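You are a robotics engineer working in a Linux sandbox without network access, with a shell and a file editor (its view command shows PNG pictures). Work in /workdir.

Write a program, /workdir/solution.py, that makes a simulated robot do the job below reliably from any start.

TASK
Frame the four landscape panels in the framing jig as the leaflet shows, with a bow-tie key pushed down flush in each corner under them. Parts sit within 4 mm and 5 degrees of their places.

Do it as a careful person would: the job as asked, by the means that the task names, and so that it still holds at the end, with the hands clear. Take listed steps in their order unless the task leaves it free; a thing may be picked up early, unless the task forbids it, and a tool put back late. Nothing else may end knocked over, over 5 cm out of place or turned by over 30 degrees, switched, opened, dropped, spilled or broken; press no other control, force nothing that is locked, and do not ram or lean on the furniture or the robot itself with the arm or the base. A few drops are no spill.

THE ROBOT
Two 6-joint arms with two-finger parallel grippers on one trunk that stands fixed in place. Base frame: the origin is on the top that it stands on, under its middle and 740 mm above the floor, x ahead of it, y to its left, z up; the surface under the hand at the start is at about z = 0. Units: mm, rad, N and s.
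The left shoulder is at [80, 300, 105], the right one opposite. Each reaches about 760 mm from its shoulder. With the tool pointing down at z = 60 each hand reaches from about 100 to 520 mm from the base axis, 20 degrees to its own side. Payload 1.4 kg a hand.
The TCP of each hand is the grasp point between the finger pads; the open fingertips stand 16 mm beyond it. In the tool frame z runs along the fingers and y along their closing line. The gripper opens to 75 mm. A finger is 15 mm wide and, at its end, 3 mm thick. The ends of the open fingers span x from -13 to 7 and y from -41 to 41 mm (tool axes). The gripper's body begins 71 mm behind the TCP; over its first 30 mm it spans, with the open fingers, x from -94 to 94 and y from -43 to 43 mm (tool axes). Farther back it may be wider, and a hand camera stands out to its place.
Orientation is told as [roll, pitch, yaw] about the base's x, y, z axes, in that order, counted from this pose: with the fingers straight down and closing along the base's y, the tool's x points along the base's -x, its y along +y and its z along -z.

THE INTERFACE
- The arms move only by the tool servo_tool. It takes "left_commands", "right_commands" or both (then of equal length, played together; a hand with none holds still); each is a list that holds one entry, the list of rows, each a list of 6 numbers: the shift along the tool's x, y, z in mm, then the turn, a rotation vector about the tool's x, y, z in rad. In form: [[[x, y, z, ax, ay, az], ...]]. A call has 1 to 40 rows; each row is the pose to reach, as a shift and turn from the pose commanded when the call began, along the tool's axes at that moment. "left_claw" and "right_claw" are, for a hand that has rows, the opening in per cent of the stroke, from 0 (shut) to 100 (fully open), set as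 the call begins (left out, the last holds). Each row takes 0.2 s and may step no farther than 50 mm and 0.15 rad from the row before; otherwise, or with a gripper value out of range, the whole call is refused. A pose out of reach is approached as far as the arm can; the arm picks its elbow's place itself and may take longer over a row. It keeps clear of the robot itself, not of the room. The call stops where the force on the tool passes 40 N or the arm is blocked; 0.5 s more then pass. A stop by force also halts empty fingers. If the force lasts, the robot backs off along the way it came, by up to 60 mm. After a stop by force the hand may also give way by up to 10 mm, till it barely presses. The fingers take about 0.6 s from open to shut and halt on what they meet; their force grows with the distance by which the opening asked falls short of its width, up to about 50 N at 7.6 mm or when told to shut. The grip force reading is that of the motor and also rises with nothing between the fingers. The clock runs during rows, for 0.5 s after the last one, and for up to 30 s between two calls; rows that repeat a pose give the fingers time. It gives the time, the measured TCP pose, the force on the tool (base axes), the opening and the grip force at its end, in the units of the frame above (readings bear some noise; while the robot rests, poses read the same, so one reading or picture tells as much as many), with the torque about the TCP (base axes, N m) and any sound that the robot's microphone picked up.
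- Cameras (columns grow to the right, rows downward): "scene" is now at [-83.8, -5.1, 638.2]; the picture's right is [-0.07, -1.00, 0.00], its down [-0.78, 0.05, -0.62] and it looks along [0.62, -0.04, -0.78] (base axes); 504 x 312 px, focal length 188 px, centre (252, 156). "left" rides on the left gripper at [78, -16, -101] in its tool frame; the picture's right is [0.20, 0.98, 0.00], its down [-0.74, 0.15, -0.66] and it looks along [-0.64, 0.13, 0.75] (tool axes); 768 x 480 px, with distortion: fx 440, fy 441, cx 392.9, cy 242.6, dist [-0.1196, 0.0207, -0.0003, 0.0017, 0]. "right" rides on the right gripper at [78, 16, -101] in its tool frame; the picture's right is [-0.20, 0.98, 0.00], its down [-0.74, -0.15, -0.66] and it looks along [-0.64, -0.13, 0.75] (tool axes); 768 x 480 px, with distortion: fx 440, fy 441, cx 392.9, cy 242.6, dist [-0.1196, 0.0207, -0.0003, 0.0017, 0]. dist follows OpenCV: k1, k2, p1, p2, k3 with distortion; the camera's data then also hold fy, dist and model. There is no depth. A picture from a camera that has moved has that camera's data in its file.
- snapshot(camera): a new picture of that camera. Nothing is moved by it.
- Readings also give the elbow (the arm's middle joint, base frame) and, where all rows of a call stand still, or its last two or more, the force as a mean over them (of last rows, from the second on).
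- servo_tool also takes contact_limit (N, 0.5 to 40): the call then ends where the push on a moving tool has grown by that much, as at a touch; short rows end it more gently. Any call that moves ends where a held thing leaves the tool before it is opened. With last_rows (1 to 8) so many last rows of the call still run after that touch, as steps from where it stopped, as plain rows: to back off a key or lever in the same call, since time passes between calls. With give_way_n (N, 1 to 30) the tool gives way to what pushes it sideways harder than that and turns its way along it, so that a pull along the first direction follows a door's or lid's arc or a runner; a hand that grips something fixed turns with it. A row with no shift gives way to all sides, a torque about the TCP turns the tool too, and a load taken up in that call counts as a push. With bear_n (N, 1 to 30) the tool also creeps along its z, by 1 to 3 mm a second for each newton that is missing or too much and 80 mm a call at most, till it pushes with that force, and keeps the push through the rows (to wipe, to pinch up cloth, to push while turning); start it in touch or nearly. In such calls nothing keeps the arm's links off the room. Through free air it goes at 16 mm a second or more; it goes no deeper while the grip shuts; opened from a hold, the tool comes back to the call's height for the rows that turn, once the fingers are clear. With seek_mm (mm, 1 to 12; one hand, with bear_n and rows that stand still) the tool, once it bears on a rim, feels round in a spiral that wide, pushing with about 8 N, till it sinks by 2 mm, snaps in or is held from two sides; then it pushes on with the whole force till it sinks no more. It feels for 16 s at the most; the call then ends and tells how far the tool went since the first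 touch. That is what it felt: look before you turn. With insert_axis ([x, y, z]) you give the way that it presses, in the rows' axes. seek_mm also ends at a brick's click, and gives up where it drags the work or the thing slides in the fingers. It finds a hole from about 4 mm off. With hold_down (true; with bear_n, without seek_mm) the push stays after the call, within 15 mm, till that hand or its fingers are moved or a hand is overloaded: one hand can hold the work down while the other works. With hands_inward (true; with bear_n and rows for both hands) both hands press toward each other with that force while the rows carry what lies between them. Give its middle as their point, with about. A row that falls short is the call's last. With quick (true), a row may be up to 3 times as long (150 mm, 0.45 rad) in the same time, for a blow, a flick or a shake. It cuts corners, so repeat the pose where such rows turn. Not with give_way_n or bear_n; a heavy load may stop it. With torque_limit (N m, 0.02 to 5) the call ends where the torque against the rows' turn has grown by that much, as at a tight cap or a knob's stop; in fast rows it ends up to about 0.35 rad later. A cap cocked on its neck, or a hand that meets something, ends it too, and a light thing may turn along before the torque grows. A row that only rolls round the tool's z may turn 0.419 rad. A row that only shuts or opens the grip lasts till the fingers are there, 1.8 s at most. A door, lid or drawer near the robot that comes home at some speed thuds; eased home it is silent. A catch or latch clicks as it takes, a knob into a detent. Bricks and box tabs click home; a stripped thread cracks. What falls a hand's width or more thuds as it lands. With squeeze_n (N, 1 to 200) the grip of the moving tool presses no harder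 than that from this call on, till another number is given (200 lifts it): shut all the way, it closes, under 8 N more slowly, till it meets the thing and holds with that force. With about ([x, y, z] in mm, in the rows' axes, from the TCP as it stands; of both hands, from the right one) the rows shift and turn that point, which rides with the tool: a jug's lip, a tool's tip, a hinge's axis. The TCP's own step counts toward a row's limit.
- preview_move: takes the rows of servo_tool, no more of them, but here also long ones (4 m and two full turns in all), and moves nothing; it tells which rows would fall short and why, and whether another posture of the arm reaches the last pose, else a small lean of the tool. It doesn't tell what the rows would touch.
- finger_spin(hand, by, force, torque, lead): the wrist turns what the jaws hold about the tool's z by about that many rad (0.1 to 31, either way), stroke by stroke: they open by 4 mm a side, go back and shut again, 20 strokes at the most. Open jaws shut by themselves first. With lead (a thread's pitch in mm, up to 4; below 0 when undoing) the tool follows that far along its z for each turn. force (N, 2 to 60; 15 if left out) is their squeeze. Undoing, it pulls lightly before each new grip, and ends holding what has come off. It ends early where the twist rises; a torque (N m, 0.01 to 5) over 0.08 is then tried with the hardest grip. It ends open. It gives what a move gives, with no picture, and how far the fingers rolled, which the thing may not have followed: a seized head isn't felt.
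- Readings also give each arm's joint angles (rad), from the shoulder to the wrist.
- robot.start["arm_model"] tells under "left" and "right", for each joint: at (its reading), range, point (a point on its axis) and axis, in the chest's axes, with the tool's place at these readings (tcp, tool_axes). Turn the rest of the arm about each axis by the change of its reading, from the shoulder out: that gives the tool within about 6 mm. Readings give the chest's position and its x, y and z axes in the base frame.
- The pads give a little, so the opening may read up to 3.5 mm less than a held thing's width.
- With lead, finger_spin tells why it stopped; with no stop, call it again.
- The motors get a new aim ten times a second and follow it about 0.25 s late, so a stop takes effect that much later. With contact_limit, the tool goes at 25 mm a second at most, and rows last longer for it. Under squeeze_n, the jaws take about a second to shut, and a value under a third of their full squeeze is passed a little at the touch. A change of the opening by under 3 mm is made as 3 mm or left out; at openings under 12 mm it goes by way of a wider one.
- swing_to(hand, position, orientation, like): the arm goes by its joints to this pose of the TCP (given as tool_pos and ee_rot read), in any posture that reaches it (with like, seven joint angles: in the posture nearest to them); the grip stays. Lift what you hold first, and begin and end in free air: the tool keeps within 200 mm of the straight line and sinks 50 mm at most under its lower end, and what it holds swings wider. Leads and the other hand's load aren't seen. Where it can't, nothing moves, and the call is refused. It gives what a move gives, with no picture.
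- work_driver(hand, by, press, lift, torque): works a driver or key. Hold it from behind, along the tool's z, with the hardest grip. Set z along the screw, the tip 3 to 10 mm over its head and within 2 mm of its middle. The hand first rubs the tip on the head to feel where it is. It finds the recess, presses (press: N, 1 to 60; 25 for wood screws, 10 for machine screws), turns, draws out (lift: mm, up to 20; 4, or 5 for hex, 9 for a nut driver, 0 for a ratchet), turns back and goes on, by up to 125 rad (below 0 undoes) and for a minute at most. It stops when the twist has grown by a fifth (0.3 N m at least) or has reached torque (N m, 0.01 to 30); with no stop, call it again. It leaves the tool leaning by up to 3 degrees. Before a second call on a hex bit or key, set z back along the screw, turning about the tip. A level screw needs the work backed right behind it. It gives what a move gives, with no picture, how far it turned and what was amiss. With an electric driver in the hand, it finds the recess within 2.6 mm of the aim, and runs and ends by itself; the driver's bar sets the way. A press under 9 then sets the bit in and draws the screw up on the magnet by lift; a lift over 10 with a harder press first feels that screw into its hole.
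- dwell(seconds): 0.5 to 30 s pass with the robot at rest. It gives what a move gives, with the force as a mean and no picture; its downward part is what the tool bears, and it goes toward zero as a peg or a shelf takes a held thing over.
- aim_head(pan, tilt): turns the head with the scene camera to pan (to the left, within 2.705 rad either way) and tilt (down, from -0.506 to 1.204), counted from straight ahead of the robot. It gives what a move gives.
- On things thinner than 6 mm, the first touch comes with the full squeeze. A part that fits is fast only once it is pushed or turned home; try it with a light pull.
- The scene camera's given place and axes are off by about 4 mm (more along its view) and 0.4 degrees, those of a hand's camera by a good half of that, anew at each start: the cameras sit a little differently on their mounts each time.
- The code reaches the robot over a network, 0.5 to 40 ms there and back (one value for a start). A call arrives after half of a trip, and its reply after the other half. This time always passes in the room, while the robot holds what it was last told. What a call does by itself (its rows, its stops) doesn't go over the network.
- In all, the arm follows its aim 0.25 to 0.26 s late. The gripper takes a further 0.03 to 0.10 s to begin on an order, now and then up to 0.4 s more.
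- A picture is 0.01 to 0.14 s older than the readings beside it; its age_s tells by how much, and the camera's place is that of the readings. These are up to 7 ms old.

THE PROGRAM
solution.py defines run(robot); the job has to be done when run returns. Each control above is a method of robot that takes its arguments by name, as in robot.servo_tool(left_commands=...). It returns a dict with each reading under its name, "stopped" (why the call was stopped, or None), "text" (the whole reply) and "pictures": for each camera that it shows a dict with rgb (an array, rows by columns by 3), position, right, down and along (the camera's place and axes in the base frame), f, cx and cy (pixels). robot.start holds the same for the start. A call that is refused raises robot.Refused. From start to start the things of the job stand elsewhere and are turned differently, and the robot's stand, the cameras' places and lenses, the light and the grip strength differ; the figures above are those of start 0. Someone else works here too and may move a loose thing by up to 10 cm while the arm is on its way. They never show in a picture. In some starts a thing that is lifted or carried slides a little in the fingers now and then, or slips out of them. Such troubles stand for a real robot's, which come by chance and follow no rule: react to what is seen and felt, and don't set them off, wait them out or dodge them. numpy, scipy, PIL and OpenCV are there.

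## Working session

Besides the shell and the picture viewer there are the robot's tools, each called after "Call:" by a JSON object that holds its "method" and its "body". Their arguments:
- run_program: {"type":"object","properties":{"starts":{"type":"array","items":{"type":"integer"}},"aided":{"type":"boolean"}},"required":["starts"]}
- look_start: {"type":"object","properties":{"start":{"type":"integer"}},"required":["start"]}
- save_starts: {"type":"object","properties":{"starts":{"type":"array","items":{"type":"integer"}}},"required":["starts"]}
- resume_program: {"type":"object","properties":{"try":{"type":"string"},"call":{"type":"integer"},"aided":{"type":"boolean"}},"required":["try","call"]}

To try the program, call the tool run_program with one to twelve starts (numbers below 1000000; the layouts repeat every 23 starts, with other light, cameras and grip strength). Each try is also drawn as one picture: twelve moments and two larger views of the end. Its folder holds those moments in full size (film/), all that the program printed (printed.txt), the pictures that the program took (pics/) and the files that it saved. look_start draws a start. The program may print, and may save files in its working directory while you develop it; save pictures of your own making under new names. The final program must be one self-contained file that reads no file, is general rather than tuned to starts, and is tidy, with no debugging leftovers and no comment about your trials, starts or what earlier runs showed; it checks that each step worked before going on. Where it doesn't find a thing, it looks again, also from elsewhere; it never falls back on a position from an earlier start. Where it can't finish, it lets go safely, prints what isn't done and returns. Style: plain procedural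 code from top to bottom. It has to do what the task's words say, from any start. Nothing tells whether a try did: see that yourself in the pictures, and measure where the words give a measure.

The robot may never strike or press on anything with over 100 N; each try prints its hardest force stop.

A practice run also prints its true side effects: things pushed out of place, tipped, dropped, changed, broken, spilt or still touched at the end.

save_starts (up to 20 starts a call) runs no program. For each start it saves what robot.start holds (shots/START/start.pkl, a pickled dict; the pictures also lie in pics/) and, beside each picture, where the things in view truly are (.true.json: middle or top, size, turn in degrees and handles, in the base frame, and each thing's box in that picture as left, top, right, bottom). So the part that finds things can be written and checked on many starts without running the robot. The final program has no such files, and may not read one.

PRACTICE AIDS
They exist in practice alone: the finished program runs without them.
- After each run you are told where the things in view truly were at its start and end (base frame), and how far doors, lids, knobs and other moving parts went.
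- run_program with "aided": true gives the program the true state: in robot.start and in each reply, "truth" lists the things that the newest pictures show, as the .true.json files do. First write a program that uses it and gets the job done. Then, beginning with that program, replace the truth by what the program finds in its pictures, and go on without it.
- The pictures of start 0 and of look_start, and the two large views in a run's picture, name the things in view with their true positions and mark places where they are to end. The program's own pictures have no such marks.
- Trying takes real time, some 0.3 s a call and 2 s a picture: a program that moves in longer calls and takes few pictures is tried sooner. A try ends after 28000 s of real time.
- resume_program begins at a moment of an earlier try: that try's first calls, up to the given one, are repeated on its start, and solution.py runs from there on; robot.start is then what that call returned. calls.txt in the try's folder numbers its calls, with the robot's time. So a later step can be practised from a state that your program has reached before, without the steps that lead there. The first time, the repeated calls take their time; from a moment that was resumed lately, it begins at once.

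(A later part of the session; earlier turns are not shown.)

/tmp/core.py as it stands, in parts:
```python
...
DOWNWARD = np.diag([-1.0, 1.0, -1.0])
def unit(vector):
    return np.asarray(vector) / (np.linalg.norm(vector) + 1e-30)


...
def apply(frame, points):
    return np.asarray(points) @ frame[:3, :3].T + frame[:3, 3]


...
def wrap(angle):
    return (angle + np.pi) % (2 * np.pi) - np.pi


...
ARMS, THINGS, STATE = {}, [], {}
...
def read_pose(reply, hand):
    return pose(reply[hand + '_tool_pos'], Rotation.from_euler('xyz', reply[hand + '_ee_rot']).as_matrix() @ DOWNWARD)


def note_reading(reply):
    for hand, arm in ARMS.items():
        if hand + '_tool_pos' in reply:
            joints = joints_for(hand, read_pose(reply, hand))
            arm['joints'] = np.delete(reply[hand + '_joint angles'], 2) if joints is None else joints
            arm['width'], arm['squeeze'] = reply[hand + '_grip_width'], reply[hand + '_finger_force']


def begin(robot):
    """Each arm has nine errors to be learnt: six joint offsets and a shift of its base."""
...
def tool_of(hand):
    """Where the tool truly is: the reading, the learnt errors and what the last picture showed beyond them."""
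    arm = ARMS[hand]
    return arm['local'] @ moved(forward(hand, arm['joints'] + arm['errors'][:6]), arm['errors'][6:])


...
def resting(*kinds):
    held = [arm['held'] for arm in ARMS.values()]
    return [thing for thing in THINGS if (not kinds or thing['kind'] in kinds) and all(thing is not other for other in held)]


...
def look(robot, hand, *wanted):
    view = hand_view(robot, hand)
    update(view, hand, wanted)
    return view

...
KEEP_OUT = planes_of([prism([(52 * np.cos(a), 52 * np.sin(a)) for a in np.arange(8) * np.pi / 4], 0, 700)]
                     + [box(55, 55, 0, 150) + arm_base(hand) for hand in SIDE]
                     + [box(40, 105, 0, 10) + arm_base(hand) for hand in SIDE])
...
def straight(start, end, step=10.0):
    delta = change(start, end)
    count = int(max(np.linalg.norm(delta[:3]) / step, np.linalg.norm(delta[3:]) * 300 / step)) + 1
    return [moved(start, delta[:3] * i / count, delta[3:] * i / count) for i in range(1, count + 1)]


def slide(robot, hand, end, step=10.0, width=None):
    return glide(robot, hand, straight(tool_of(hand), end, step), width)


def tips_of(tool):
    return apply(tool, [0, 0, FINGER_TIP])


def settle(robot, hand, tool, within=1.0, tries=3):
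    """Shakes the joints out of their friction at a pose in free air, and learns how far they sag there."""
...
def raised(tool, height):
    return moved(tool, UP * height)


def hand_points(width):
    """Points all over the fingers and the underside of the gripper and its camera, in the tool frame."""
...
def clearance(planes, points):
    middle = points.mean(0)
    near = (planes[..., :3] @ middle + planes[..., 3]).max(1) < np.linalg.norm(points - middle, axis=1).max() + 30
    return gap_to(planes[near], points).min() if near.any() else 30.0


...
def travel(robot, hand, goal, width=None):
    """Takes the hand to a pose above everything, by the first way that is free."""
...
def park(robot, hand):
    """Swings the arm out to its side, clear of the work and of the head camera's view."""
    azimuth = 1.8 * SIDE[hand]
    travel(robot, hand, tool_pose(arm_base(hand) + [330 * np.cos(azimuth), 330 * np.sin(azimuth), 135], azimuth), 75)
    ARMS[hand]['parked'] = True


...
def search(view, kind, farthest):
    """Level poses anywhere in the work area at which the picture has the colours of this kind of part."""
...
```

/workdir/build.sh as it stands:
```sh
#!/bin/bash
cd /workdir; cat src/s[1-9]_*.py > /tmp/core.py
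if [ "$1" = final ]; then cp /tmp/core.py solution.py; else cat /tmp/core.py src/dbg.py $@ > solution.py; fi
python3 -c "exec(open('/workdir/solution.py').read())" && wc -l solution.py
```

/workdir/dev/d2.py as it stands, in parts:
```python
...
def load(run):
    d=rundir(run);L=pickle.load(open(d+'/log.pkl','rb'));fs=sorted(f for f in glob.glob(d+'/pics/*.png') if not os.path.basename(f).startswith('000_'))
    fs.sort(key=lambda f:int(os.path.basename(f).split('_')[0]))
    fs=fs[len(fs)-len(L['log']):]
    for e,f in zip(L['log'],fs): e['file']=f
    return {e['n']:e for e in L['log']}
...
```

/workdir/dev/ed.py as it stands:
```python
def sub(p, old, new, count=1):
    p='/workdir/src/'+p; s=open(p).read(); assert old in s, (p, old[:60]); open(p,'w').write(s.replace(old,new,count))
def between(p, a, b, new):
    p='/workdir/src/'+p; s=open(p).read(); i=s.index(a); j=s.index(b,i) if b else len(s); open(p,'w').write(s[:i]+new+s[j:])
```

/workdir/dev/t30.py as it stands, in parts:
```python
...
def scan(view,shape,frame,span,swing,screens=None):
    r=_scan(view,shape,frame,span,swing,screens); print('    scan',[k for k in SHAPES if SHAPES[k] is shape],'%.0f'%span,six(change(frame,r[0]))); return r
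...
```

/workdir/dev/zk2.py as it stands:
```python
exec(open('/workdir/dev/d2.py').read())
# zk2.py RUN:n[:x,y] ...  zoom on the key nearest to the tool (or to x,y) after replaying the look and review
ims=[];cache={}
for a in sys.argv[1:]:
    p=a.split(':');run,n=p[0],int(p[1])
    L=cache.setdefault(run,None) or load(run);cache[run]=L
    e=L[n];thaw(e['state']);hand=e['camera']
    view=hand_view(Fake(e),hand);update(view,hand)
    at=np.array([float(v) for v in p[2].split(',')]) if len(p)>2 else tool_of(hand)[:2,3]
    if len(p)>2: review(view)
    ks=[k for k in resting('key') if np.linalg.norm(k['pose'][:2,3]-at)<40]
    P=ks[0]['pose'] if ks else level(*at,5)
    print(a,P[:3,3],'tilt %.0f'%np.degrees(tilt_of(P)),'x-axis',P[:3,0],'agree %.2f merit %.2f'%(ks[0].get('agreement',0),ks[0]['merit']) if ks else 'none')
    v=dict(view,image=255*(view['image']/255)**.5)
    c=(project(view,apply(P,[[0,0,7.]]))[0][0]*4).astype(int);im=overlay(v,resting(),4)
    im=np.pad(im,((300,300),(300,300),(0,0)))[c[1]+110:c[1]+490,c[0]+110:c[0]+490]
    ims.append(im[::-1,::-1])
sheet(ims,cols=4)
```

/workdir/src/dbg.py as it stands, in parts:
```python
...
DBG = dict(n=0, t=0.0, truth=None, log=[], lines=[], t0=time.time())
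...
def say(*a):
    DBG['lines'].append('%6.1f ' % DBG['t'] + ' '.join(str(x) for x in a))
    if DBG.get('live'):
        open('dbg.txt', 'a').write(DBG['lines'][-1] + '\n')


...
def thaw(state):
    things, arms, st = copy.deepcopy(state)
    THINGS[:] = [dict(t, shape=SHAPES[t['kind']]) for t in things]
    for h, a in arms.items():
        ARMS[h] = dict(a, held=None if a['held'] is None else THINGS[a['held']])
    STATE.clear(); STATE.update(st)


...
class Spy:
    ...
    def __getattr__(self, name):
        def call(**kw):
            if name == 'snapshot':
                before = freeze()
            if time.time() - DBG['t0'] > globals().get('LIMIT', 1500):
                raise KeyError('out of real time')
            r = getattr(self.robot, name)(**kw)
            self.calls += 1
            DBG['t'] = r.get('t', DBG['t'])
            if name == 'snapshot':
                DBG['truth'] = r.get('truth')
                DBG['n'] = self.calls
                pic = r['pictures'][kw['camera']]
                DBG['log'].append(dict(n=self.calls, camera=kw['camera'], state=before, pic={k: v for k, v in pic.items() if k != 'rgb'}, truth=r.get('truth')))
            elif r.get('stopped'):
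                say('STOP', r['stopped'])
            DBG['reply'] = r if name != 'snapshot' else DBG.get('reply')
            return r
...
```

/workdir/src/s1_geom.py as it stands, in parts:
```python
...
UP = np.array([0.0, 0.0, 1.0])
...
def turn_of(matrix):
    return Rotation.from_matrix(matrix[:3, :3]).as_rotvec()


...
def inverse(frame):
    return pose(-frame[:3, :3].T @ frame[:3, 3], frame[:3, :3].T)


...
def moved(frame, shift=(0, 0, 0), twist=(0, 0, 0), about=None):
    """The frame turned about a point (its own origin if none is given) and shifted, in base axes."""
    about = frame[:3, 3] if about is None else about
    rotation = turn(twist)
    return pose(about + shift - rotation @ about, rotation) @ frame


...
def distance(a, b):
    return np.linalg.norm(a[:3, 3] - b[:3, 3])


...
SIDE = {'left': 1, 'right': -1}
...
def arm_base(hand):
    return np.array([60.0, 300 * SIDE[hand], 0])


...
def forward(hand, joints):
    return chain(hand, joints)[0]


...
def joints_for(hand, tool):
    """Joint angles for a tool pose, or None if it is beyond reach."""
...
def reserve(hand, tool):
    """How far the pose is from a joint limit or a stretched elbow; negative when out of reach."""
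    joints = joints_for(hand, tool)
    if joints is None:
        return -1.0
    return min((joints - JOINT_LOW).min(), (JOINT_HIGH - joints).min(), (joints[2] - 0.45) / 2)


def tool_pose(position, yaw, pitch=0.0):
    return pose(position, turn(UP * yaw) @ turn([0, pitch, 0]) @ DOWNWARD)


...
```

```bash
cd /workdir && python3 dev/zk2.py 025_start53:262 025_start53:266 025_start53:270 025_start48:382 025_start48:397 025_start49:286:166,-590 025_start49:288:166,-590 025_start50:427 025_start50:429:190,330 025_start50:439:190,330 025_start55:342 025_start55:344:176,311 025_start59:385:135,-50 025_start59:374 2>&1 | cut -c1-150
```

```text
025_start53:262 [194.23 348.92   9.64] tilt 0 x-axis [-0.02 -1.   -0.01] agree 0.91 merit 0.67
025_start53:266 [194.16 349.2    9.  ] tilt 0 x-axis [-0.02 -1.   -0.  ] agree 0.83 merit 0.67
025_start53:270 [194.12 349.41   9.  ] tilt 0 x-axis [-0.02 -1.   -0.  ] agree 0.78 merit 0.67
025_start48:382 [ 158.86 -199.14    0.35] tilt 1 x-axis [0.39 0.92 0.01] agree 0.80 merit 0.80
025_start48:397 [ 193.75 -171.3     5.  ] tilt 0 x-axis [1. 0. 0.] none
025_start49:286:166,-590 [ 170.24 -596.89   -0.23] tilt 0 x-axis [-0.62  0.79 -0.  ] agree 0.00 merit 0.58
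025_start49:288:166,-590 [ 170.58 -597.19   -0.24] tilt 0 x-axis [-0.59  0.81 -0.  ] agree 0.00 merit 0.65
025_start50:427 [190.13 329.99  15.43] tilt 12 x-axis [0.53 0.83 0.18] agree 0.84 merit 0.47
025_start50:429:190,330 [192.18 331.1   -0.24] tilt 0 x-axis [ 0.53  0.85 -0.  ] agree 0.00 merit 0.30
025_start50:439:190,330 [192.69 331.71  -0.26] tilt 0 x-axis [0.49 0.87 0.  ] agree 0.00 merit 0.43
025_start55:342 [176.41 310.6   15.46] tilt 12 x-axis [0.99 0.   0.13] agree 0.77 merit 0.35
025_start55:344:176,311 [179.07 303.49  -0.24] tilt 0 x-axis [1.   0.04 0.  ] agree 0.00 merit 0.45
025_start59:385:135,-50 [135. -50.   5.] tilt 0 x-axis [1. 0. 0.] none
025_start59:374 [ 288.97 -604.13    7.82] tilt 92 x-axis [-0.99 -0.1   0.02] agree 0.64 merit 0.70
```

View /workdir/pics/m1.png

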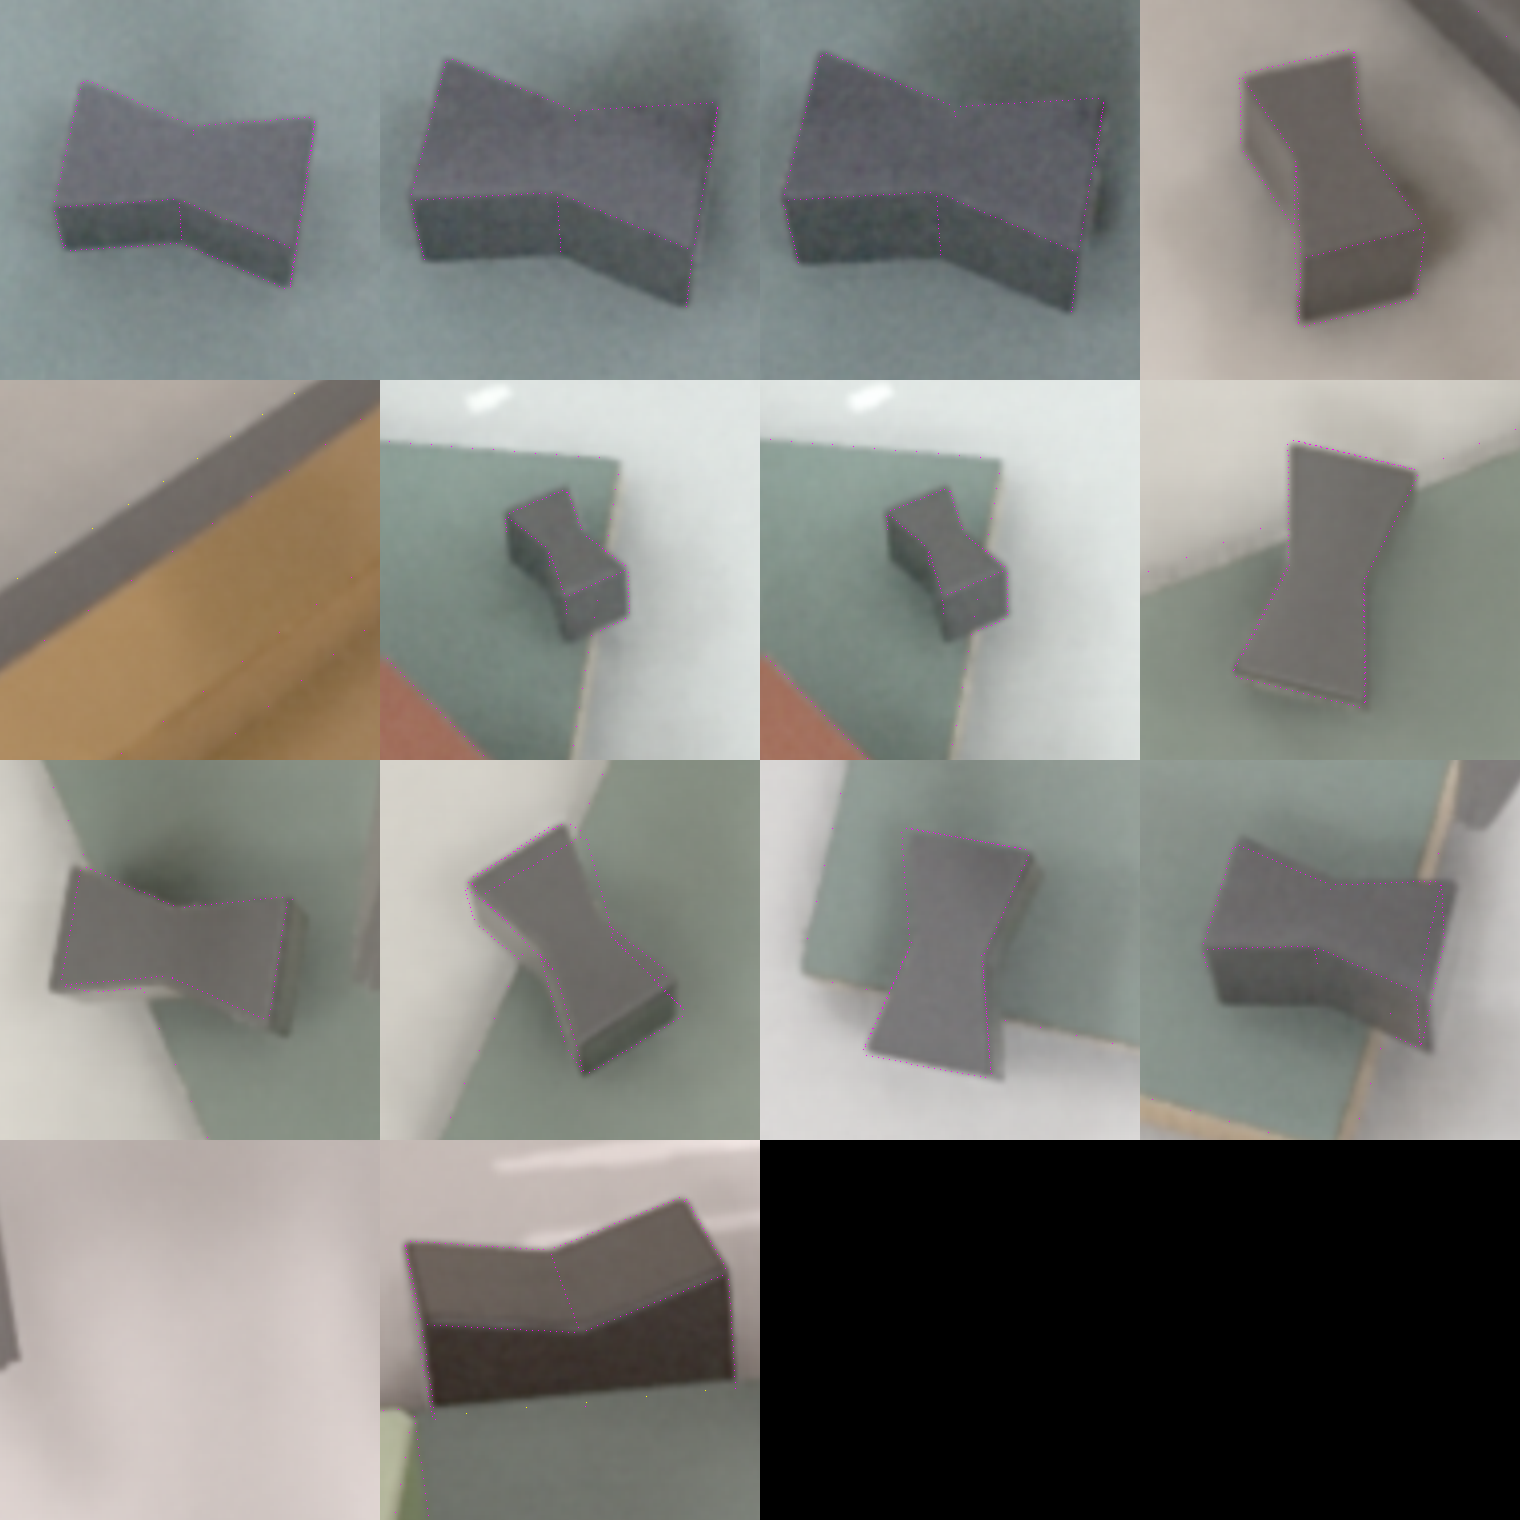

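```bash
cd /workdir && ls runs/025_start53 | grep -v -E "dbg_|state_"; sed -n '270,274p' runs/025_start53/calls.txt | cut -c1-400; sed -n '383,388p' runs/025_start48/calls.txt | cut -c1-300
cat > dev/t31.py <<'EOF'
exec(open('/workdir/dev/d2.py').read())
for a in sys.argv[1:]:
    run,ns=a.split(':');L=load(run)
    for n in map(int,ns.split(',')):
        e=L[n];thaw(e['state']);hand=e['camera'];arm=ARMS[hand]
        cj=joints_for(hand,arm['command'])
        print(run,n,hand,'J',np.degrees(arm['joints']).round(1),'cmd-J',np.degrees(cj-arm['joints']).round(1),'lag',np.degrees(arm['lag']).round(1),'res %.2f'%reserve(hand,tool_of(hand)),'tips',tips_of(tool_of(hand)).round(1),'w',arm['width'],'err',np.degrees(arm['errors'][:6]).round(1))
EOF
python3 dev/t31.py 025_start53:266,270,275,279,282 025_start48:382,388,393,397,405 025_start46:147,150,153,164,168,172
```

```text
calls.txt
dbg.txt
film
film.png
hang.txt
log.pkl
pics
printed.txt
solution.py
270 482.6 s snapshot
271 484.2 s servo_tool
272 485.7 s servo_tool
273 486.9 s servo_tool
274 487.8 s servo_tool
383 683.4 s servo_tool
384 684.4 s servo_tool
385 687.3 s servo_tool
386 691.9 s servo_tool
387 694.4 s servo_tool
388 694.4 s snapshot
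025_start53 266 left J [-13.7  -7.6 131.8  66.5  90.  -11.2] cmd-J [-0.  -0.   0.1 -0.  -0.   0.1] lag [-0.1 -0.1  0.1 -0.1 -0.1 -0. ] res 0.41 tips [194.4 348.7  35. ] w 42.0 err [ 1.   0.5 -0.4 -2.4  2.  -2.3]
025_start53 270 left J [-13.4  -6.5 132.4  64.8  90.3 -10.9] cmd-J [ 0.1  1.9  4.1 -5.5 -0.1  0.1] lag [ 0.1  1.6  2.9 -2.9 -0.   0.2] res 0.44 tips [196.1 350.   29. ] w 42.0 err [ 1.   0.5 -0.4 -2.4  2.  -2.3]
025_start53 275 left J [-12.4  -7.8 123.7  76.4  90.3 -10.3] cmd-J [-0.2 -0.5  4.8 -5.  -0.9 -0.5] lag [ 0.1  1.6  2.9 -2.9 -0.   0.2] res 0.23 tips [195.9 348.5  72.4] w 49.6 err [ 1.   0.5 -0.3 -2.4  2.  -2.3]
025_start53 279 left J [-13.2  -6.4 129.7  68.8  90.  -10.6] cmd-J [-0.3  0.3  4.4 -5.2 -0.4 -0.4] lag [-0.2  0.6  2.9 -2.9 -0.4 -0.4] res 0.37 tips [194.8 349.   41.2] w 41.7 err [ 1.   0.4 -0.3 -2.4  2.  -2.3]
025_start53 282 left J [-13.1  -6.8 129.9  68.5  90.2 -10.6] cmd-J [-0.5  0.5  4.2 -5.  -0.5 -0.4] lag [-0.4  0.4  2.9 -2.9 -0.5 -0.4] res 0.37 tips [195.4 349.   41.7] w 41.7 err [ 1.   0.4 -0.3 -2.4  2.  -2.3]
025_start48 382 right J [ 54.4 -36.7 132.4  66.3  86.3 -14.2] cmd-J [-1.6  2.1  3.5  1.4 19.5 86.6] lag [ 0.1 -0.3 -0.1  0.3 -0.2  0.1] res 0.31 tips [ 140.1 -197.4   90.6] w 50.0 err [-0.3  0.1  0.4  4.3  0.6  2.3]
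025_start48 388 right J [ 55.5 -33.8 137.6  68.3  78.4 -81.3] cmd-J [ -5.3   4.    9.8 -13.9  30.4 155.5] lag [-2.9  2.7  2.9 -2.9  2.9  2.9] res 0.27 tips [ 144.2 -198.9   61. ] w 42.0 err [-0.3  0.1  0.3  4.3  0.6  2.3]
025_start48 393 right J [ 52.2 -37.1 143.4  48.   94.3 -33.1] cmd-J [ -2.6   8.8   3.9  12.2  14.4 107.4] lag [-2.7  2.9  2.9  2.9  2.9  2.9] res 0.53 tips [ 197.6 -194.9   51.5] w 42.0 err [-0.3  0.1  0.3  4.4  0.6  2.3]
025_start48 397 right J [ 56.3 -33.8 138.5  57.4  85.9 -94.8] cmd-J [ -6.6   5.4   8.8   2.8  23.  169.2] lag [-2.9  2.9  2.9  2.8  2.9  2.9] res 0.41 tips [ 195.1 -168.    66.4] w 42.0 err [-0.3  0.1  0.2  4.4  0.6  2.3]
025_start48 405 right J [ 55.1 -33.5 144.2  43.9 101.6 -21.1] cmd-J [-5.4  6.1  6.4 12.2  7.2 95.5] lag [-2.9  2.9  2.9  2.9  2.9  2.9] res 0.52 tips [ 206.3 -192.2   44.6] w 42.0 err [-0.3  0.1  0.2  4.4  0.6  2.4]
025_start46 147 right J [  6.3  -4.5 122.4  61.7  91.2   8.6] cmd-J [-0.7 -0.7  3.4 -3.9 -0.7 -1. ] lag [-0.6 -0.8  2.9 -2.9 -0.6 -0.9] res 0.44 tips [ 261.2 -276.    52.1] w 27.6 err [-0.8  0.5 -0.3  1.2 -1.2 -2. ]
025_start46 150 right J [  6.1  -4.3 122.5  61.6  90.8   8.6] cmd-J [-0.5 -0.8  3.3 -3.7 -0.4 -1. ] lag [-0.6 -0.7  2.9 -2.9 -0.6 -1. ] res 0.44 tips [ 260.6 -275.8   50.4] w 27.6 err [-0.8  0.5 -0.3  1.2 -1.2 -2. ]
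025_start46 153 right J [  6.1  -4.1 122.3  61.6  91.2   8.4] cmd-J [-0.5 -0.9  3.5 -3.7 -0.8 -1. ] lag [-0.6 -0.8  2.9 -2.9 -0.7 -1.1] res 0.44 tips [ 261.5 -277.3   50.7] w 27.6 err [-0.8  0.5 -0.3  1.2 -1.2 -2. ]
025_start46 164 right J [ 20.4  26.7  76.2  75.4  90.3 109.1] cmd-J [ 0.1 -2.6  4.5 -3.8 -0.5 -0.5] lag [ 0.  -2.4  2.9 -2.9 -0.6 -0.6] res 0.19 tips [ 433.5 -122.1   89.1] w 9.3 err [-0.8  0.5 -0.3  1.2 -1.2 -2. ]
025_start46 168 right J [ 20.4  26.5  75.9  75.6  90.4 109. ] cmd-J [ 0.1 -2.6  5.  -4.2 -0.5 -0.4] lag [ 0.1 -2.5  2.9 -2.9 -0.5 -0.5] res 0.18 tips [ 433.3 -121.4   91.7] w 9.3 err [-0.8  0.4 -0.3  1.2 -1.2 -2. ]
025_start46 172 right J [ 20.3  26.3  76.2  75.6  90.3 108.9] cmd-J [ 0.1 -2.4  4.7 -4.2 -0.5 -0.3] lag [ 0.  -2.4  2.9 -2.9 -0.5 -0.3] res 0.19 tips [ 432.3 -122.6   91.6] w 9.3 err [-0.8  0.4 -0.3  1.2 -1.2 -2. ]
```

```bash
cd /workdir && cat > /tmp/e2.py <<'EOF'
exec(open('/workdir/dev/ed.py').read())
sub('dbg.py',"""            elif r.get('stopped'):
                say('STOP', r['stopped'])
""","""            else:
                odd = [l for l in r['text'].splitlines() if not l.startswith(('t:', 'left_', 'right_', 'chest', 'head', 'truth'))]
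                if odd and (len(odd) > 1 or len(odd[0]) > 60 or DBG.get('all')):
                    say('TEXT', self.calls, ' / '.join(odd)[:400])
""")
EOF
python3 /tmp/e2.py; cat > dev/e30.py <<'EOF'

WATCHDOG = 600
def experiment(robot):
    thaw([e for e in pickle.load(open('/workdir/runs/025_start53/log.pkl', 'rb'))['log'] if e['n'] == 266][0]['state'])
    DBG['all'] = True
    hand = 'left'
    part = min(resting('key'), key=lambda k: distance(k['pose'], tool_of(hand)))
    look(robot, hand, part)
    tool = tool_of(hand)
    def rep():
        arm = ARMS[hand]
        say('J', np.degrees(arm['joints']).round(1), 'cmd-J', np.degrees(joints_for(hand, arm['command']) - arm['joints']).round(1), list(DBG['reply']))
    slide(robot, hand, raised(tool, -16.5), 7); rep()
    settle(robot, hand, raised(tool, -16.5), 0.7, 1); rep()
    settle(robot, hand, raised(tool, -16.5), 0.7, 1); rep()
    say(DBG['reply']['text'])
    r = robot.preview_move(left_commands=[[[0,0,10,0,0,0],[0,0,20,0,0,0],[0,0,-30,0,0,0]]])
    say(r)
EOF
./build.sh dev/e30.py
```

```text
1954 solution.py
```

Call:
{"method": "resume_program", "body": {"try": "025_start53", "call": 266, "aided": true}}

```text
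start 53: the program ran to its end; ended at 483 s after 5 calls; force stops 0; side effects: none; picture: runs/026_start53/film.png
truly, at the start (base frame, mm): framing jig middle [315.0, -100.0, 13.0], turned -90.0 degrees; long frame rail middle [324.0, 118.0, 27.0], turned 4.0 degrees; short frame rail middle [432.0, 279.0, 27.0], turned 94.0 degrees; bow-tie key middle [132.0, 40.0, 7.0], turned -54.0 degrees; bow-tie key middle [187.0, 344.0, 16.0], turned -90.0 degrees; long frame rail middle [318.0, -323.0, 27.0], turned -177.0 degrees; short frame rail middle [443.0, -471.0, 27.0], turned 93.0 degrees; bow-tie key middle [346.0, -588.0, 13.0], turned 114.0 degrees; bow-tie key middle [143.0, -509.0, 7.0], turned 95.0 degrees; green landscape panel middle [363.0, -446.0, 21.0], turned 170.0 degrees; yellow landscape panel middle [267.0, 259.0, 21.0], turned 3.0 degrees; orange landscape panel middle [276.0, -469.0, 21.0], turned -176.0 degrees; blue landscape panel middle [350.0, 264.0, 21.0], turned 7.0 degrees; moulding board middle [317.0, 232.0, 5.0], turned -86.0 degrees; picture board middle [323.0, -437.0, 5.0], turned -87.0 degrees; paint pail middle [778.0, 357.0, 88.0], turned 12.0 degrees
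truly, at the end (base frame, mm): framing jig middle [315.0, -100.0, 13.0], turned -90.0 degrees; long frame rail middle [390.0, -99.0, 32.0], turned 90.0 degrees; short frame rail middle [314.0, 20.0, 32.0], turned -180.0 degrees; bow-tie key middle [247.0, 13.0, 24.0], turned 44.0 degrees; bow-tie key middle [187.0, 344.0, 16.0], turned -90.0 degrees; long frame rail middle [240.0, -99.0, 32.0], turned -90.0 degrees; short frame rail middle [314.0, -220.0, 32.0], turned 0.0 degrees; green landscape panel middle [363.0, -446.0, 21.0], turned 170.0 degrees; yellow landscape panel middle [267.0, 259.0, 21.0], turned 3.0 degrees; orange landscape panel middle [276.0, -469.0, 21.0], turned -176.0 degrees; blue landscape panel middle [350.0, 264.0, 21.0], turned 7.0 degrees; moulding board middle [317.0, 232.0, 5.0], turned -86.0 degrees; picture board middle [323.0, -437.0, 5.0], turned -87.0 degrees
truly, parts that move: titanium white pail handle turns from -126 (shut) to 126 (open) degrees: 126 at the start, 126 to 126 on the way, 126 at the end
sim 482 s, real 501 s, calls 5
```

```bash
cd /workdir; cat runs/026*/dbg.txt | cut -c1-600
```

```text
   0.0 look 1 l loc[1.0 -1.5 0.3 -0.1 -0.1 -0.0] ye0.96 bo0.93 ke0.84
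 479.0 TEXT 2 left hand out of reach, approached as far as the arm can: row 1 (row 1: the arm would meet the robot's body; short by 5.0 mm and 0.0 rad) / left joints allow a turn about the tool's z of: [1.92, 0.0]
 479.0 J [-13.7  -7.5 132.3  65.9  90.  -11.2] cmd-J [-0.1  2.   2.8 -4.1 -0.1 -0. ] ['stopped', 'text', 't', 'left_tool_pos', 'left_ee_rot', 'left_force', 'left_ft_torque', 'left_grip_width', 'left_finger_force', 'left_joint angles', 'left_elbow', 'left hand out of reach, approached as far as the arm can', 'right_tool_pos', 'right_ee_rot', 'right_force', 'right_ft_torque', 'right_grip_width', 'right_finger_force', 'right_joint angles', 'right_elbow', "left joints allow a turn about the tool's z of", 'chest position', 'chest axes', 'head pan, tilt', 'truth', 'pictures']
 481.6 TEXT 3 left joints allow a turn about the tool's z of: [1.92, -2.443]
 481.6 J [-13.7  -7.4 131.9  66.   90.  -11.1] cmd-J [-0.1  1.3  2.6 -3.8 -0.2 -0.1] ['stopped', 'text', 't', 'left_tool_pos', 'left_ee_rot', 'left_force', 'left_ft_torque', 'left_grip_width', 'left_finger_force', 'left_joint angles', 'left_elbow', 'right_tool_pos', 'right_ee_rot', 'right_force', 'right_ft_torque', 'right_grip_width', 'right_finger_force', 'right_joint angles', 'right_elbow', "left joints allow a turn about the tool's z of", 'chest position', 'chest axes', 'head pan, tilt', 'truth', 'pictures']
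 482.5 TEXT 4 left hand out of reach, approached as far as the arm can: row 2 (row 2: the arm would meet the robot's body; short by 6.0 mm and 0.035 rad) / left joints allow a turn about the tool's z of: [1.92, -2.443]
 482.5 J [-13.6  -6.1 132.3  64.6  90.5 -10.9] cmd-J [-0.2  0.9  4.  -5.  -0.6 -0.4] ['stopped', 'text', 't', 'left_tool_pos', 'left_ee_rot', 'left_force', 'left_ft_torque', 'left_grip_width', 'left_finger_force', 'left_joint angles', 'left_elbow', 'left hand out of reach, approached as far as the arm can', 'right_tool_pos', 'right_ee_rot', 'right_force', 'right_ft_torque', 'right_grip_width', 'right_finger_force', 'right_joint angles', 'right_elbow', "left joints allow a turn about the tool's z of", 'chest position', 'chest axes', 'head pan, tilt', 'truth', 'pictures']
 482.5 t: 482.5
left_tool_pos: [191.5, 341.7, 43.2]
left_ee_rot: [-0.028, 0.187, 0.044]
left_force: [-0.9, -0.2, 1.7]
left_ft_torque: [-0.05, 0.04, 0.0]
left_grip_width: 42.0
left_finger_force: 0.2
left_joint angles: [-0.237, -0.105, 0.0, 2.309, 1.127, 1.58, -0.19]
left_elbow: [52.0, 298.1, 368.1]
left hand out of reach, approached as far as the arm can: row 2 (row 2: the arm would meet the robot's body; short by 6.0 mm and 0.035 rad)
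right_tool_pos: [-21.7, -627.1, 134.1]
right_ee_rot: [-0.042, -0.01, -1.752]
right_force: [1.1, 1.7, -0.7]
right_ft_torque: [-0.03, -0.01, -0.04]
right_grip_width: 74.8
right_finger_force: 0.1
right_joint angles: [-1.789, 0.421, 0.0, 1.276, 1.435, 1.613, -0.038]
right_elbow: [31.9, -425.0, 346.0]
left joints allow a turn about the tool's z of: [1.92, -2.443]
chest position: [-0.0, 0.1, 105.0]
chest axes: [[1.0, 0.0, 0.0], [0.0, 1.0, 0.0], [0.0, 0.0, 1.0]]
head pan, tilt: [-0.171, 1.018]
 482.5 TEXT 5 left hand would fall short: row 1, 2 (row 1: the arm would meet the robot's body; short by 10.0 mm and 0.0 rad; another posture of the arm reaches the last pose)
 482.5 {'stopped': None, 'text': "left hand would fall short: row 1, 2 (row 1: the arm would meet the robot's body; short by 10.0 mm and 0.0 rad; another posture of the arm reaches the last pose)", 'left hand would fall short': "row 1, 2 (row 1: the arm would meet the robot's body; short by 10.0 mm and 0.0 rad; another posture of the arm reaches the last pose)", 'truth': [{'name': 'framing jig', 'centre': [315.0, -100.0, 13.0], 'size': [324.0, 234.0, 26.0], 'yaw': -90.0, 'tilt': 0, 'foot_top_z': [0.0, 26.0]}, {'name': 'long frame rail', 'centre': [390.0, -99.0, 32.0], 'size': [286.0, 48.0, 36.
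 482.5 left errors [ 0.96  0.47 -0.36 -2.39  1.96 -2.32] [-4.05  3.07  2.43]
 482.5 right errors [-1.21 -0.01  0.72 -0.22 -2.47  1.73] [3.53 2.32 1.04]
```

```bash
cd /workdir && cat > dev/e31.py <<'EOF'

WATCHDOG = 500
def experiment(robot):
    begin(robot)
    for hand in SIDE:
        park(robot, hand)
    seed = int(abs(robot.start['left_tool_pos'][0] * 10 + robot.start['right_tool_pos'][2] * 1000))
    rng = np.random.default_rng(seed)
    out = []
    t0 = time.time()
    for hand in SIDE:
        side = SIDE[hand]
        travel(robot, hand, tool_pose([330, 200 * side, 150], -0.3 * side), 40)
        arm = ARMS[hand]
        t0 = time.time()
        n = 0
        while time.time() - t0 < 75:
            post = n % 3 == 0
            az = -side * (rng.uniform(0.6, 1.5) if post else rng.uniform(-1.9, 1.3))
            z = rng.uniform(15, 150) if rng.random() < 0.5 else rng.uniform(15, 50)
            pitch = rng.uniform(-0.6, 0.7) if rng.random() < 0.5 else rng.uniform(-0.35, 0.15)
            yaw = az + rng.uniform(-2, 2)
            way = np.array([np.cos(az), np.sin(az), 0])
            if post:
                a = np.array([230, rng.uniform(-60, 200) * side, z]); b = np.array([-40, rng.uniform(-50, 150) * side, z])
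                yaw = -side * 1.2 + rng.uniform(-1.9, 1.9)
            else:
                a = arm_base(hand) + 290 * way + z * UP; b = arm_base(hand) + 60 * way + z * UP
            A, B = tool_pose(a, yaw, pitch), tool_pose(b, yaw, pitch)
            if reserve(hand, A) < 0.05:
                continue
            steps = straight(A, B, 4)
            ok = [reserve(hand, s) > 0.03 for s in steps]
            k = ok.index(False) if False in ok else len(ok)
            if k < 5:
                continue
            B = steps[k - 1]
            j0, j1 = joints_for(hand, arm['command']), joints_for(hand, A)
            poses = [forward(hand, j) for j in np.linspace(j0, j1, 7)[1:]] + [B]
            rows = [inverse(arm['command']) @ p for p in poses]
            try:
                r = robot.robot.preview_move(**{hand + '_commands': [[np.r_[s[:3, 3], turn_of(s)].tolist() for s in rows]]})
            except robot.Refused as e:
                say('refused', e); continue
            out.append((hand, A, B, r['text'])); n += 1
        # resync test
        tool = tool_of(hand)
        try:
            slide(robot, hand, tool_pose(arm_base(hand) + [70, 0, 90], 0, 0.1), 30)
        except Trouble as e:
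            say(e)
        say('cmd-J', np.degrees(joints_for(hand, arm['command']) - arm['joints']).round(1))
        r = DBG['reply']
        arm['command'] = read_pose(r, hand)
        slide(robot, hand, moved(tool_of(hand), [60, 0, 30]), 30)
        r = DBG['reply']
        say('cmd-J', np.degrees(joints_for(hand, arm['command']) - arm['joints']).round(1))
        r2 = robot.swing_to(hand=hand, position=r[hand + '_tool_pos'], orientation=r[hand + '_ee_rot'], like=r[hand + '_joint angles'])
        say('swing', r2['text'][:300])
        note_reading(r2)
        arm['command'] = read_pose(r, hand)
        say('cmd-J', np.degrees(joints_for(hand, arm['command']) - arm['joints']).round(1))
        for k in range(2):
            goal = tool_pose([350, (50 + 400 * k) * side, 150], 0)
            arm['lag'][:] = 0
            settle(robot, hand, goal, 0.1, 1)
            say('after settle cmd-J', np.degrees(joints_for(hand, arm['command']) - arm['joints']).round(1))
        park(robot, hand)
    pickle.dump(out, open('scan.pkl', 'wb'))
    say(len(out))
EOF
python3 - <<'EOF'
exec(open('/workdir/dev/ed.py').read())
sub('dbg.py',"'chest', 'head', 'truth'))]","'chest', 'head', 'truth', 'left joints', 'right joints'))]")
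sub('dbg.py',"if odd and (len(odd) > 1 or len(odd[0]) > 60 or DBG.get('all')):","if odd:")
EOF
./build.sh dev/e31.py
```

```text
2006 solution.py
```

Call:
{"method": "run_program", "body": {"starts": [1,2,3]}}

```text
start 1: the program ran to its end; ended at 76 s after 1174 calls; force stops 0; side effects: none; picture: runs/027_start1/film.png
truly, at the start (base frame, mm): framing jig middle [315.0, -150.0, 13.0], turned -90.0 degrees; long frame rail middle [322.0, 90.0, 27.0], turned 4.0 degrees; short frame rail middle [425.0, 276.0, 27.0], turned 94.0 degrees; bow-tie key middle [194.0, 175.0, 16.0], turned -96.0 degrees; bow-tie key middle [200.0, 304.0, 16.0], turned 65.0 degrees; long frame rail middle [317.0, -368.0, 27.0], turned 180.0 degrees; short frame rail middle [452.0, -562.0, 27.0], turned 86.0 degrees; bow-tie key middle [199.0, -488.0, 16.0], turned -25.0 degrees; bow-tie key middle [146.0, -533.0, 7.0], turned -74.0 degrees; green landscape panel middle [352.0, -513.0, 21.0], turned 177.0 degrees; yellow landscape panel middle [256.0, 272.0, 21.0], turned -178.0 degrees; orange landscape panel middle [269.0, -512.0, 21.0], turned -179.0 degrees; blue landscape panel middle [347.0, 236.0, 21.0], turned 7.0 degrees; moulding board middle [314.0, 204.0, 5.0], turned -86.0 degrees; framing leaflet middle [621.0, -277.0, 133.0], turned -90.0 degrees; picture board middle [317.0, -482.0, 5.0], turned -90.0 degrees
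truly, at the end (base frame, mm): framing jig middle [315.0, -150.0, 13.0], turned -90.0 degrees; long frame rail middle [322.0, 90.0, 27.0], turned 4.0 degrees; short frame rail middle [425.0, 276.0, 27.0], turned 94.0 degrees; bow-tie key middle [194.0, 175.0, 16.0], turned -96.0 degrees; bow-tie key middle [200.0, 304.0, 16.0], turned 65.0 degrees; long frame rail middle [317.0, -368.0, 27.0], turned 180.0 degrees; short frame rail middle [452.0, -562.0, 27.0], turned 86.0 degrees; bow-tie key middle [199.0, -488.0, 16.0], turned -25.0 degrees; green landscape panel middle [352.0, -513.0, 21.0], turned 177.0 degrees; yellow landscape panel middle [256.0, 272.0, 21.0], turned -178.0 degrees; orange landscape panel middle [269.0, -512.0, 21.0], turned -179.0 degrees; blue landscape panel middle [347.0, 236.0, 21.0], turned 7.0 degrees; picture board middle [317.0, -482.0, 5.0], turned -90.0 degrees
sim 76 s, real 194 s, calls 16

start 2: the program ran to its end; ended at 85 s after 1122 calls; force stops 0; side effects: none; picture: runs/027_start2/film.png
truly, at the start (base frame, mm): framing jig middle [315.0, -100.0, 13.0], turned -90.0 degrees; long frame rail middle [320.0, 138.0, 27.0], turned 5.0 degrees; short frame rail middle [423.0, 302.0, 27.0], turned 95.0 degrees; bow-tie key middle [173.0, 185.0, 16.0], turned -13.0 degrees; long frame rail middle [319.0, -325.0, 27.0], turned -178.0 degrees; short frame rail middle [442.0, -474.0, 27.0], turned 92.0 degrees; bow-tie key middle [274.0, -614.0, 7.0], turned -48.0 degrees; bow-tie key middle [173.0, -558.0, 16.0], turned 80.0 degrees; green landscape panel middle [359.0, -467.0, 21.0], turned 179.0 degrees; yellow landscape panel middle [259.0, 277.0, 21.0], turned 4.0 degrees; orange landscape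 panel middle [276.0, -470.0, 21.0], turned -177.0 degrees; blue landscape panel middle [342.0, 284.0, 21.0], turned 8.0 degrees; moulding board middle [309.0, 251.0, 5.0], turned -85.0 degrees; picture board middle [323.0, -439.0, 5.0], turned -88.0 degrees; framing leaflet middle [614.0, -243.0, 133.0], turned -88.0 degrees; paint pail middle [778.0, 357.0, 88.0], turned 12.0 degrees
truly, at the end (base frame, mm): framing jig middle [315.0, -100.0, 13.0], turned -90.0 degrees; long frame rail middle [320.0, 138.0, 27.0], turned 5.0 degrees; short frame rail middle [423.0, 302.0, 27.0], turned 95.0 degrees; bow-tie key middle [173.0, 185.0, 16.0], turned -13.0 degrees; bow-tie key middle [163.0, 357.0, 16.0], turned 73.0 degrees; long frame rail middle [319.0, -325.0, 27.0], turned -178.0 degrees; short frame rail middle [442.0, -474.0, 27.0], turned 92.0 degrees; bow-tie key middle [274.0, -614.0, 7.0], turned -48.0 degrees; bow-tie key middle [173.0, -558.0, 16.0], turned 80.0 degrees; green landscape panel middle [359.0, -467.0, 21.0], turned 179.0 degrees; yellow landscape panel middle [259.0, 277.0, 21.0], turned 4.0 degrees; orange landscape panel middle [276.0, -470.0, 21.0], turned -177.0 degrees; blue landscape panel middle [342.0, 284.0, 21.0], turned 8.0 degrees; picture board middle [323.0, -439.0, 5.0], turned -88.0 degrees
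sim 85 s, real 194 s, calls 16

start 3: the program ran to its end; ended at 92 s after 1069 calls; force stops 0; side effects: none; picture: runs/027_start3/film.png
truly, at the start (base frame, mm): framing jig middle [315.0, -150.0, 13.0], turned -90.0 degrees; long frame rail middle [315.0, 66.0, 27.0], turned 0.0 degrees; short frame rail middle [433.0, 220.0, 27.0], turned 90.0 degrees; bow-tie key middle [124.0, -29.0, 7.0], turned 63.0 degrees; bow-tie key middle [254.0, 356.0, 7.0], turned 0.0 degrees; long frame rail middle [315.0, -366.0, 27.0], turned 180.0 degrees; short frame rail middle [444.0, -585.0, 27.0], turned 79.0 degrees; bow-tie key middle [316.0, -615.0, 16.0], turned 42.0 degrees; bow-tie key middle [166.0, -590.0, 16.0], turned 126.0 degrees; green landscape panel middle [350.0, -510.0, 21.0], turned 177.0 degrees; yellow landscape panel middle [267.0, 210.0, 21.0], turned -1.0 degrees; orange landscape panel middle [222.0, -480.0, 21.0], turned -41.0 degrees; blue landscape panel middle [350.0, 210.0, 21.0], turned 3.0 degrees; moulding board middle [315.0, 180.0, 5.0], turned -90.0 degrees; framing leaflet middle [613.0, -330.0, 133.0], turned -87.0 degrees; picture board middle [315.0, -480.0, 5.0], turned -90.0 degrees
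truly, at the end (base frame, mm): framing jig middle [315.0, -150.0, 13.0], turned -90.0 degrees; long frame rail middle [315.0, 66.0, 27.0], turned 0.0 degrees; short frame rail middle [433.0, 220.0, 27.0], turned 90.0 degrees; bow-tie key middle [124.0, -29.0, 7.0], turned 63.0 degrees; bow-tie key middle [254.0, 356.0, 7.0], turned 0.0 degrees; long frame rail middle [315.0, -366.0, 27.0], turned 180.0 degrees; short frame rail middle [444.0, -585.0, 27.0], turned 79.0 degrees; bow-tie key middle [316.0, -615.0, 16.0], turned 42.0 degrees; bow-tie key middle [166.0, -590.0, 16.0], turned 126.0 degrees; green landscape panel middle [350.0, -510.0, 21.0], turned 177.0 degrees; yellow landscape panel middle [267.0, 210.0, 21.0], turned -1.0 degrees; orange landscape panel middle [222.0, -480.0, 21.0], turned -41.0 degrees; blue landscape panel middle [350.0, 210.0, 21.0], turned 3.0 degrees; picture board middle [315.0, -480.0, 5.0], turned -90.0 degrees
sim 92 s, real 194 s, calls 16
```

```bash
cd /workdir; cat runs/027_start1/dbg.txt | cut -c1-260 | grep -v "^left_\|^right_"; python3 -c "
import pickle,re,collections
o=sum((pickle.load(open(f'runs/027_start{s}/scan.pkl','rb')) for s in (1,2,3)),[])
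print(collections.Counter(re.sub(r'short by [\d.]+ mm and [\d.]+ rad','',t)[5:150] for h,a,b,t in o).most_common(12))"
```

```text
  26.0 TEXT 4 left hand out of reach, approached as far as the arm can: row 8 (row 8: the arm would meet the robot's body; short by 30.0 mm and 0.035 rad)
  26.0 cmd-J [-5.3 -5.7  5.3  1.8  0.8 -3.4]
  27.1 cmd-J [-0.7  0.5 -1.3  0.4 -0.1 -0.5]
  27.8 swing t: 27.8
  27.8 cmd-J [ 0.  -0.   0.   0.2  0.1 -0.1]
  31.9 TEXT 7 left hand out of reach, approached as far as the arm can: row 18 (row 18: joint 4 at its end (1 is at the shoulder); short by 14.0 mm and 0.0 rad)
  31.9 after settle cmd-J [  2.    8.4 -13.7   5.3   0.7   2.6]
  39.3 after settle cmd-J [ 4.2 -0.3 -0.9  0.6 -0.   4.5]
  58.7 TEXT 11 right hand out of reach, approached as far as the arm can: row 8 (row 8: the arm would meet the robot's body; short by 30.0 mm and 0.035 rad)
  58.7 cmd-J [-5.9 -6.2  5.5  1.5  0.6 -3.7]
  59.8 cmd-J [-0.1  1.2 -1.5  0.6  0.1 -0.3]
  60.5 swing t: 60.5
  60.5 cmd-J [-0.1  0.  -0.   0.1  0.2 -0. ]
  64.7 TEXT 14 right hand out of reach, approached as far as the arm can: row 18 (row 18: joint 4 at its end (1 is at the shoulder); short by 9.0 mm and 0.0 rad)
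  64.7 after settle cmd-J [  1.7   7.5 -12.6   5.7   0.7   1.9]
  72.2 after settle cmd-J [ 3.4  0.1 -1.7  1.3 -0.   3.7]
  75.7 1158
  75.7 left errors [0. 0. 0. 0. 0. 0.] [0. 0. 0.]
  75.7 right errors [0. 0. 0. 0. 0. 0.] [0. 0. 0.]
[(" hand would fall short: row 7 (row 7: the arm would meet the robot's body; ; no clear posture reaches the last pose from here)", 1189), ("hand would fall short: row 7 (row 7: the arm would meet the robot's body; ; no clear posture reaches the last pose from here)", 1169), (' row is in reach', 394), (" hand would fall short: row 7 (row 7: the arm would meet the robot's body; ; no clear posture reaches the last pose from here; it does with the t", 175), ("hand would fall short: row 7 (row 7: the arm would meet the robot's body; ; no clear posture reaches the last pose from here; it does with the to", 159), ("hand would fall short: row 7 (row 7: the arm would meet the robot's body; ; another posture of the arm reaches the last pose)", 64), (" hand would fall short: row 7 (row 7: the arm would meet the robot's body; ; another posture of the arm reaches the last pose)", 49), (' hand would fall short: row 6, 7 (row 6: joint 6 at its end (1 is at the shoulder); ; no clear posture reaches the last pose from here)', 44), ('hand would fall short: row 6, 7 (row 6: joint 6 at its end (1 is at the shoulder); ; no clear posture reaches the last pose from here)', 43), (' hand would fall short: row 6, 7 (row 6: joint 6 at its end (1 is at the shoulder); ; another posture of the arm reaches the last pose)', 7), ('hand would fall short: row 6, 7 (row 6: joint 6 at its end (1 is at the shoulder); ; another posture of the arm reaches the last pose)', 6), (' hand would fall short: row 5, 6, 7 (row 5: joint 6 at its end (1 is at the shoulder); ; another posture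 of the arm reaches the last pose)', 6)]
```

```bash
cd /workdir; cat > dev/t32.py <<'EOF'
import pickle,re
exec(open('/tmp/core.py').read())
np.set_printoptions(precision=1,suppress=True,linewidth=200)
o=sum((pickle.load(open(f'runs/027_start{s}/scan.pkl','rb')) for s in (1,2,3)),[])
D=[];J6=[];free=[]
for h,A,B,t in o:
    m=re.search(r"short: row 7 \(row 7: the arm would meet the robot's body; short by ([\d.]+) mm",t)
    if m:
        d=float(m.group(1));u=unit(A[:3,3]-B[:3,3]);P=moved(B,u*d)
        post=abs(np.cross(u,unit((A[:3,3]-arm_base(h))*[1,1,0]))[2])>1e-3
        D.append((h,P,post))
    elif 'joint 6' in t: J6.append((h,np.degrees(joints_for(h,A)[5])))
    elif 'in reach' in t: free.append((h,B))
    else: print(t[:100]) if np.random.rand()<.3 else 0
pickle.dump((D,free),open('/tmp/bound.pkl','wb'))
for h in SIDE:
    v=np.array([j for k,j in J6 if k==h]);print(h,v[v>0].min(initial=999),v[v<0].max(initial=-999))
import collections
for h in ['left','right']:
  print(h,'boundary radius of TCP: rows = relative yaw, cols = pitch')
  T=collections.defaultdict(list)
  for k,P,post in D:
    if k==h and not post and P[2,3]<60:
        w=P[:3,3]-arm_base(h);R=P[:3,:3]@DOWNWARD;yaw=np.arctan2(-R[0,1],R[1,1]);pitch=-np.arcsin(R[2,0])
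        T[(round(wrap(yaw-np.arctan2(w[1],w[0]))/.5),round(pitch/.2))].append(np.hypot(*w[:2]))
  for y in range(-4,5): print('%5.1f'%(y*.5),' '.join('%7s'%('%.0f-%.0f'%(min(T[y,p]),max(T[y,p])) if T[y,p] else '') for p in range(-3,4)))
pts=hand_points(40)
for post in (0,1):
  c=np.array([clearance(KEEP_OUT,apply(P,pts)) for k,P,p in D if p==post]);print(post,len(c),np.percentile(c,[0,5,25,50,75,95,100]))
EOF
python3 dev/t32.py
```

```text
left 46.76047652232696 -999.0
right 51.850415617635115 -999.0
left boundary radius of TCP: rows = relative yaw, cols = pitch
 -2.0         119-143 115-141 119-155 116-152 134-134 103-211
 -1.5 145-145 113-154 110-144 108-149 109-149  99-212  92-264
 -1.0 120-142 116-133 110-148 107-146  98-143  97-126  92-137
 -0.5 189-208 141-202 119-191 122-166 115-150 110-132        
  0.0 198-214 177-213 137-199 130-177 105-149 102-127        
  0.5 149-188 112-175  89-162  81-132  79-129  94-112   92-92
  1.0 124-129 115-144 112-152  99-144  81-144  75-138  72-131
  1.5 120-120 115-144 115-141 108-146 110-138  98-112  91-146
  2.0         118-118 116-135 119-147 116-132 119-137 107-150
right boundary radius of TCP: rows = relative yaw, cols = pitch
 -2.0         114-114 114-143 118-131 115-124 118-147 112-112
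 -1.5 117-123 113-143 115-136 112-149 109-140 103-142  84-139
 -1.0 120-124 117-153 113-145  94-139  91-132  66-136  72-135
 -0.5 127-204 113-173  92-158  85-144  83-130  76-113        
  0.0 212-215 167-209 136-198 132-176 118-148 105-133        
  0.5 125-199 140-204 126-196 123-169 110-150 110-133        
  1.0 123-147 116-158 110-147 104-142  97-137  99-136  91-135
  1.5 117-140 115-146 116-155 108-149 105-143 107-146 101-152
  2.0         116-145 122-156 121-165 116-162 112-161 136-142
0 1870 [-46.7 -28.3  -9.1  -1.4   5.7  15.8  32.3]
1 935 [-47.8 -43.1 -34.7 -18.5 -10.6   5.4  34.7]
```

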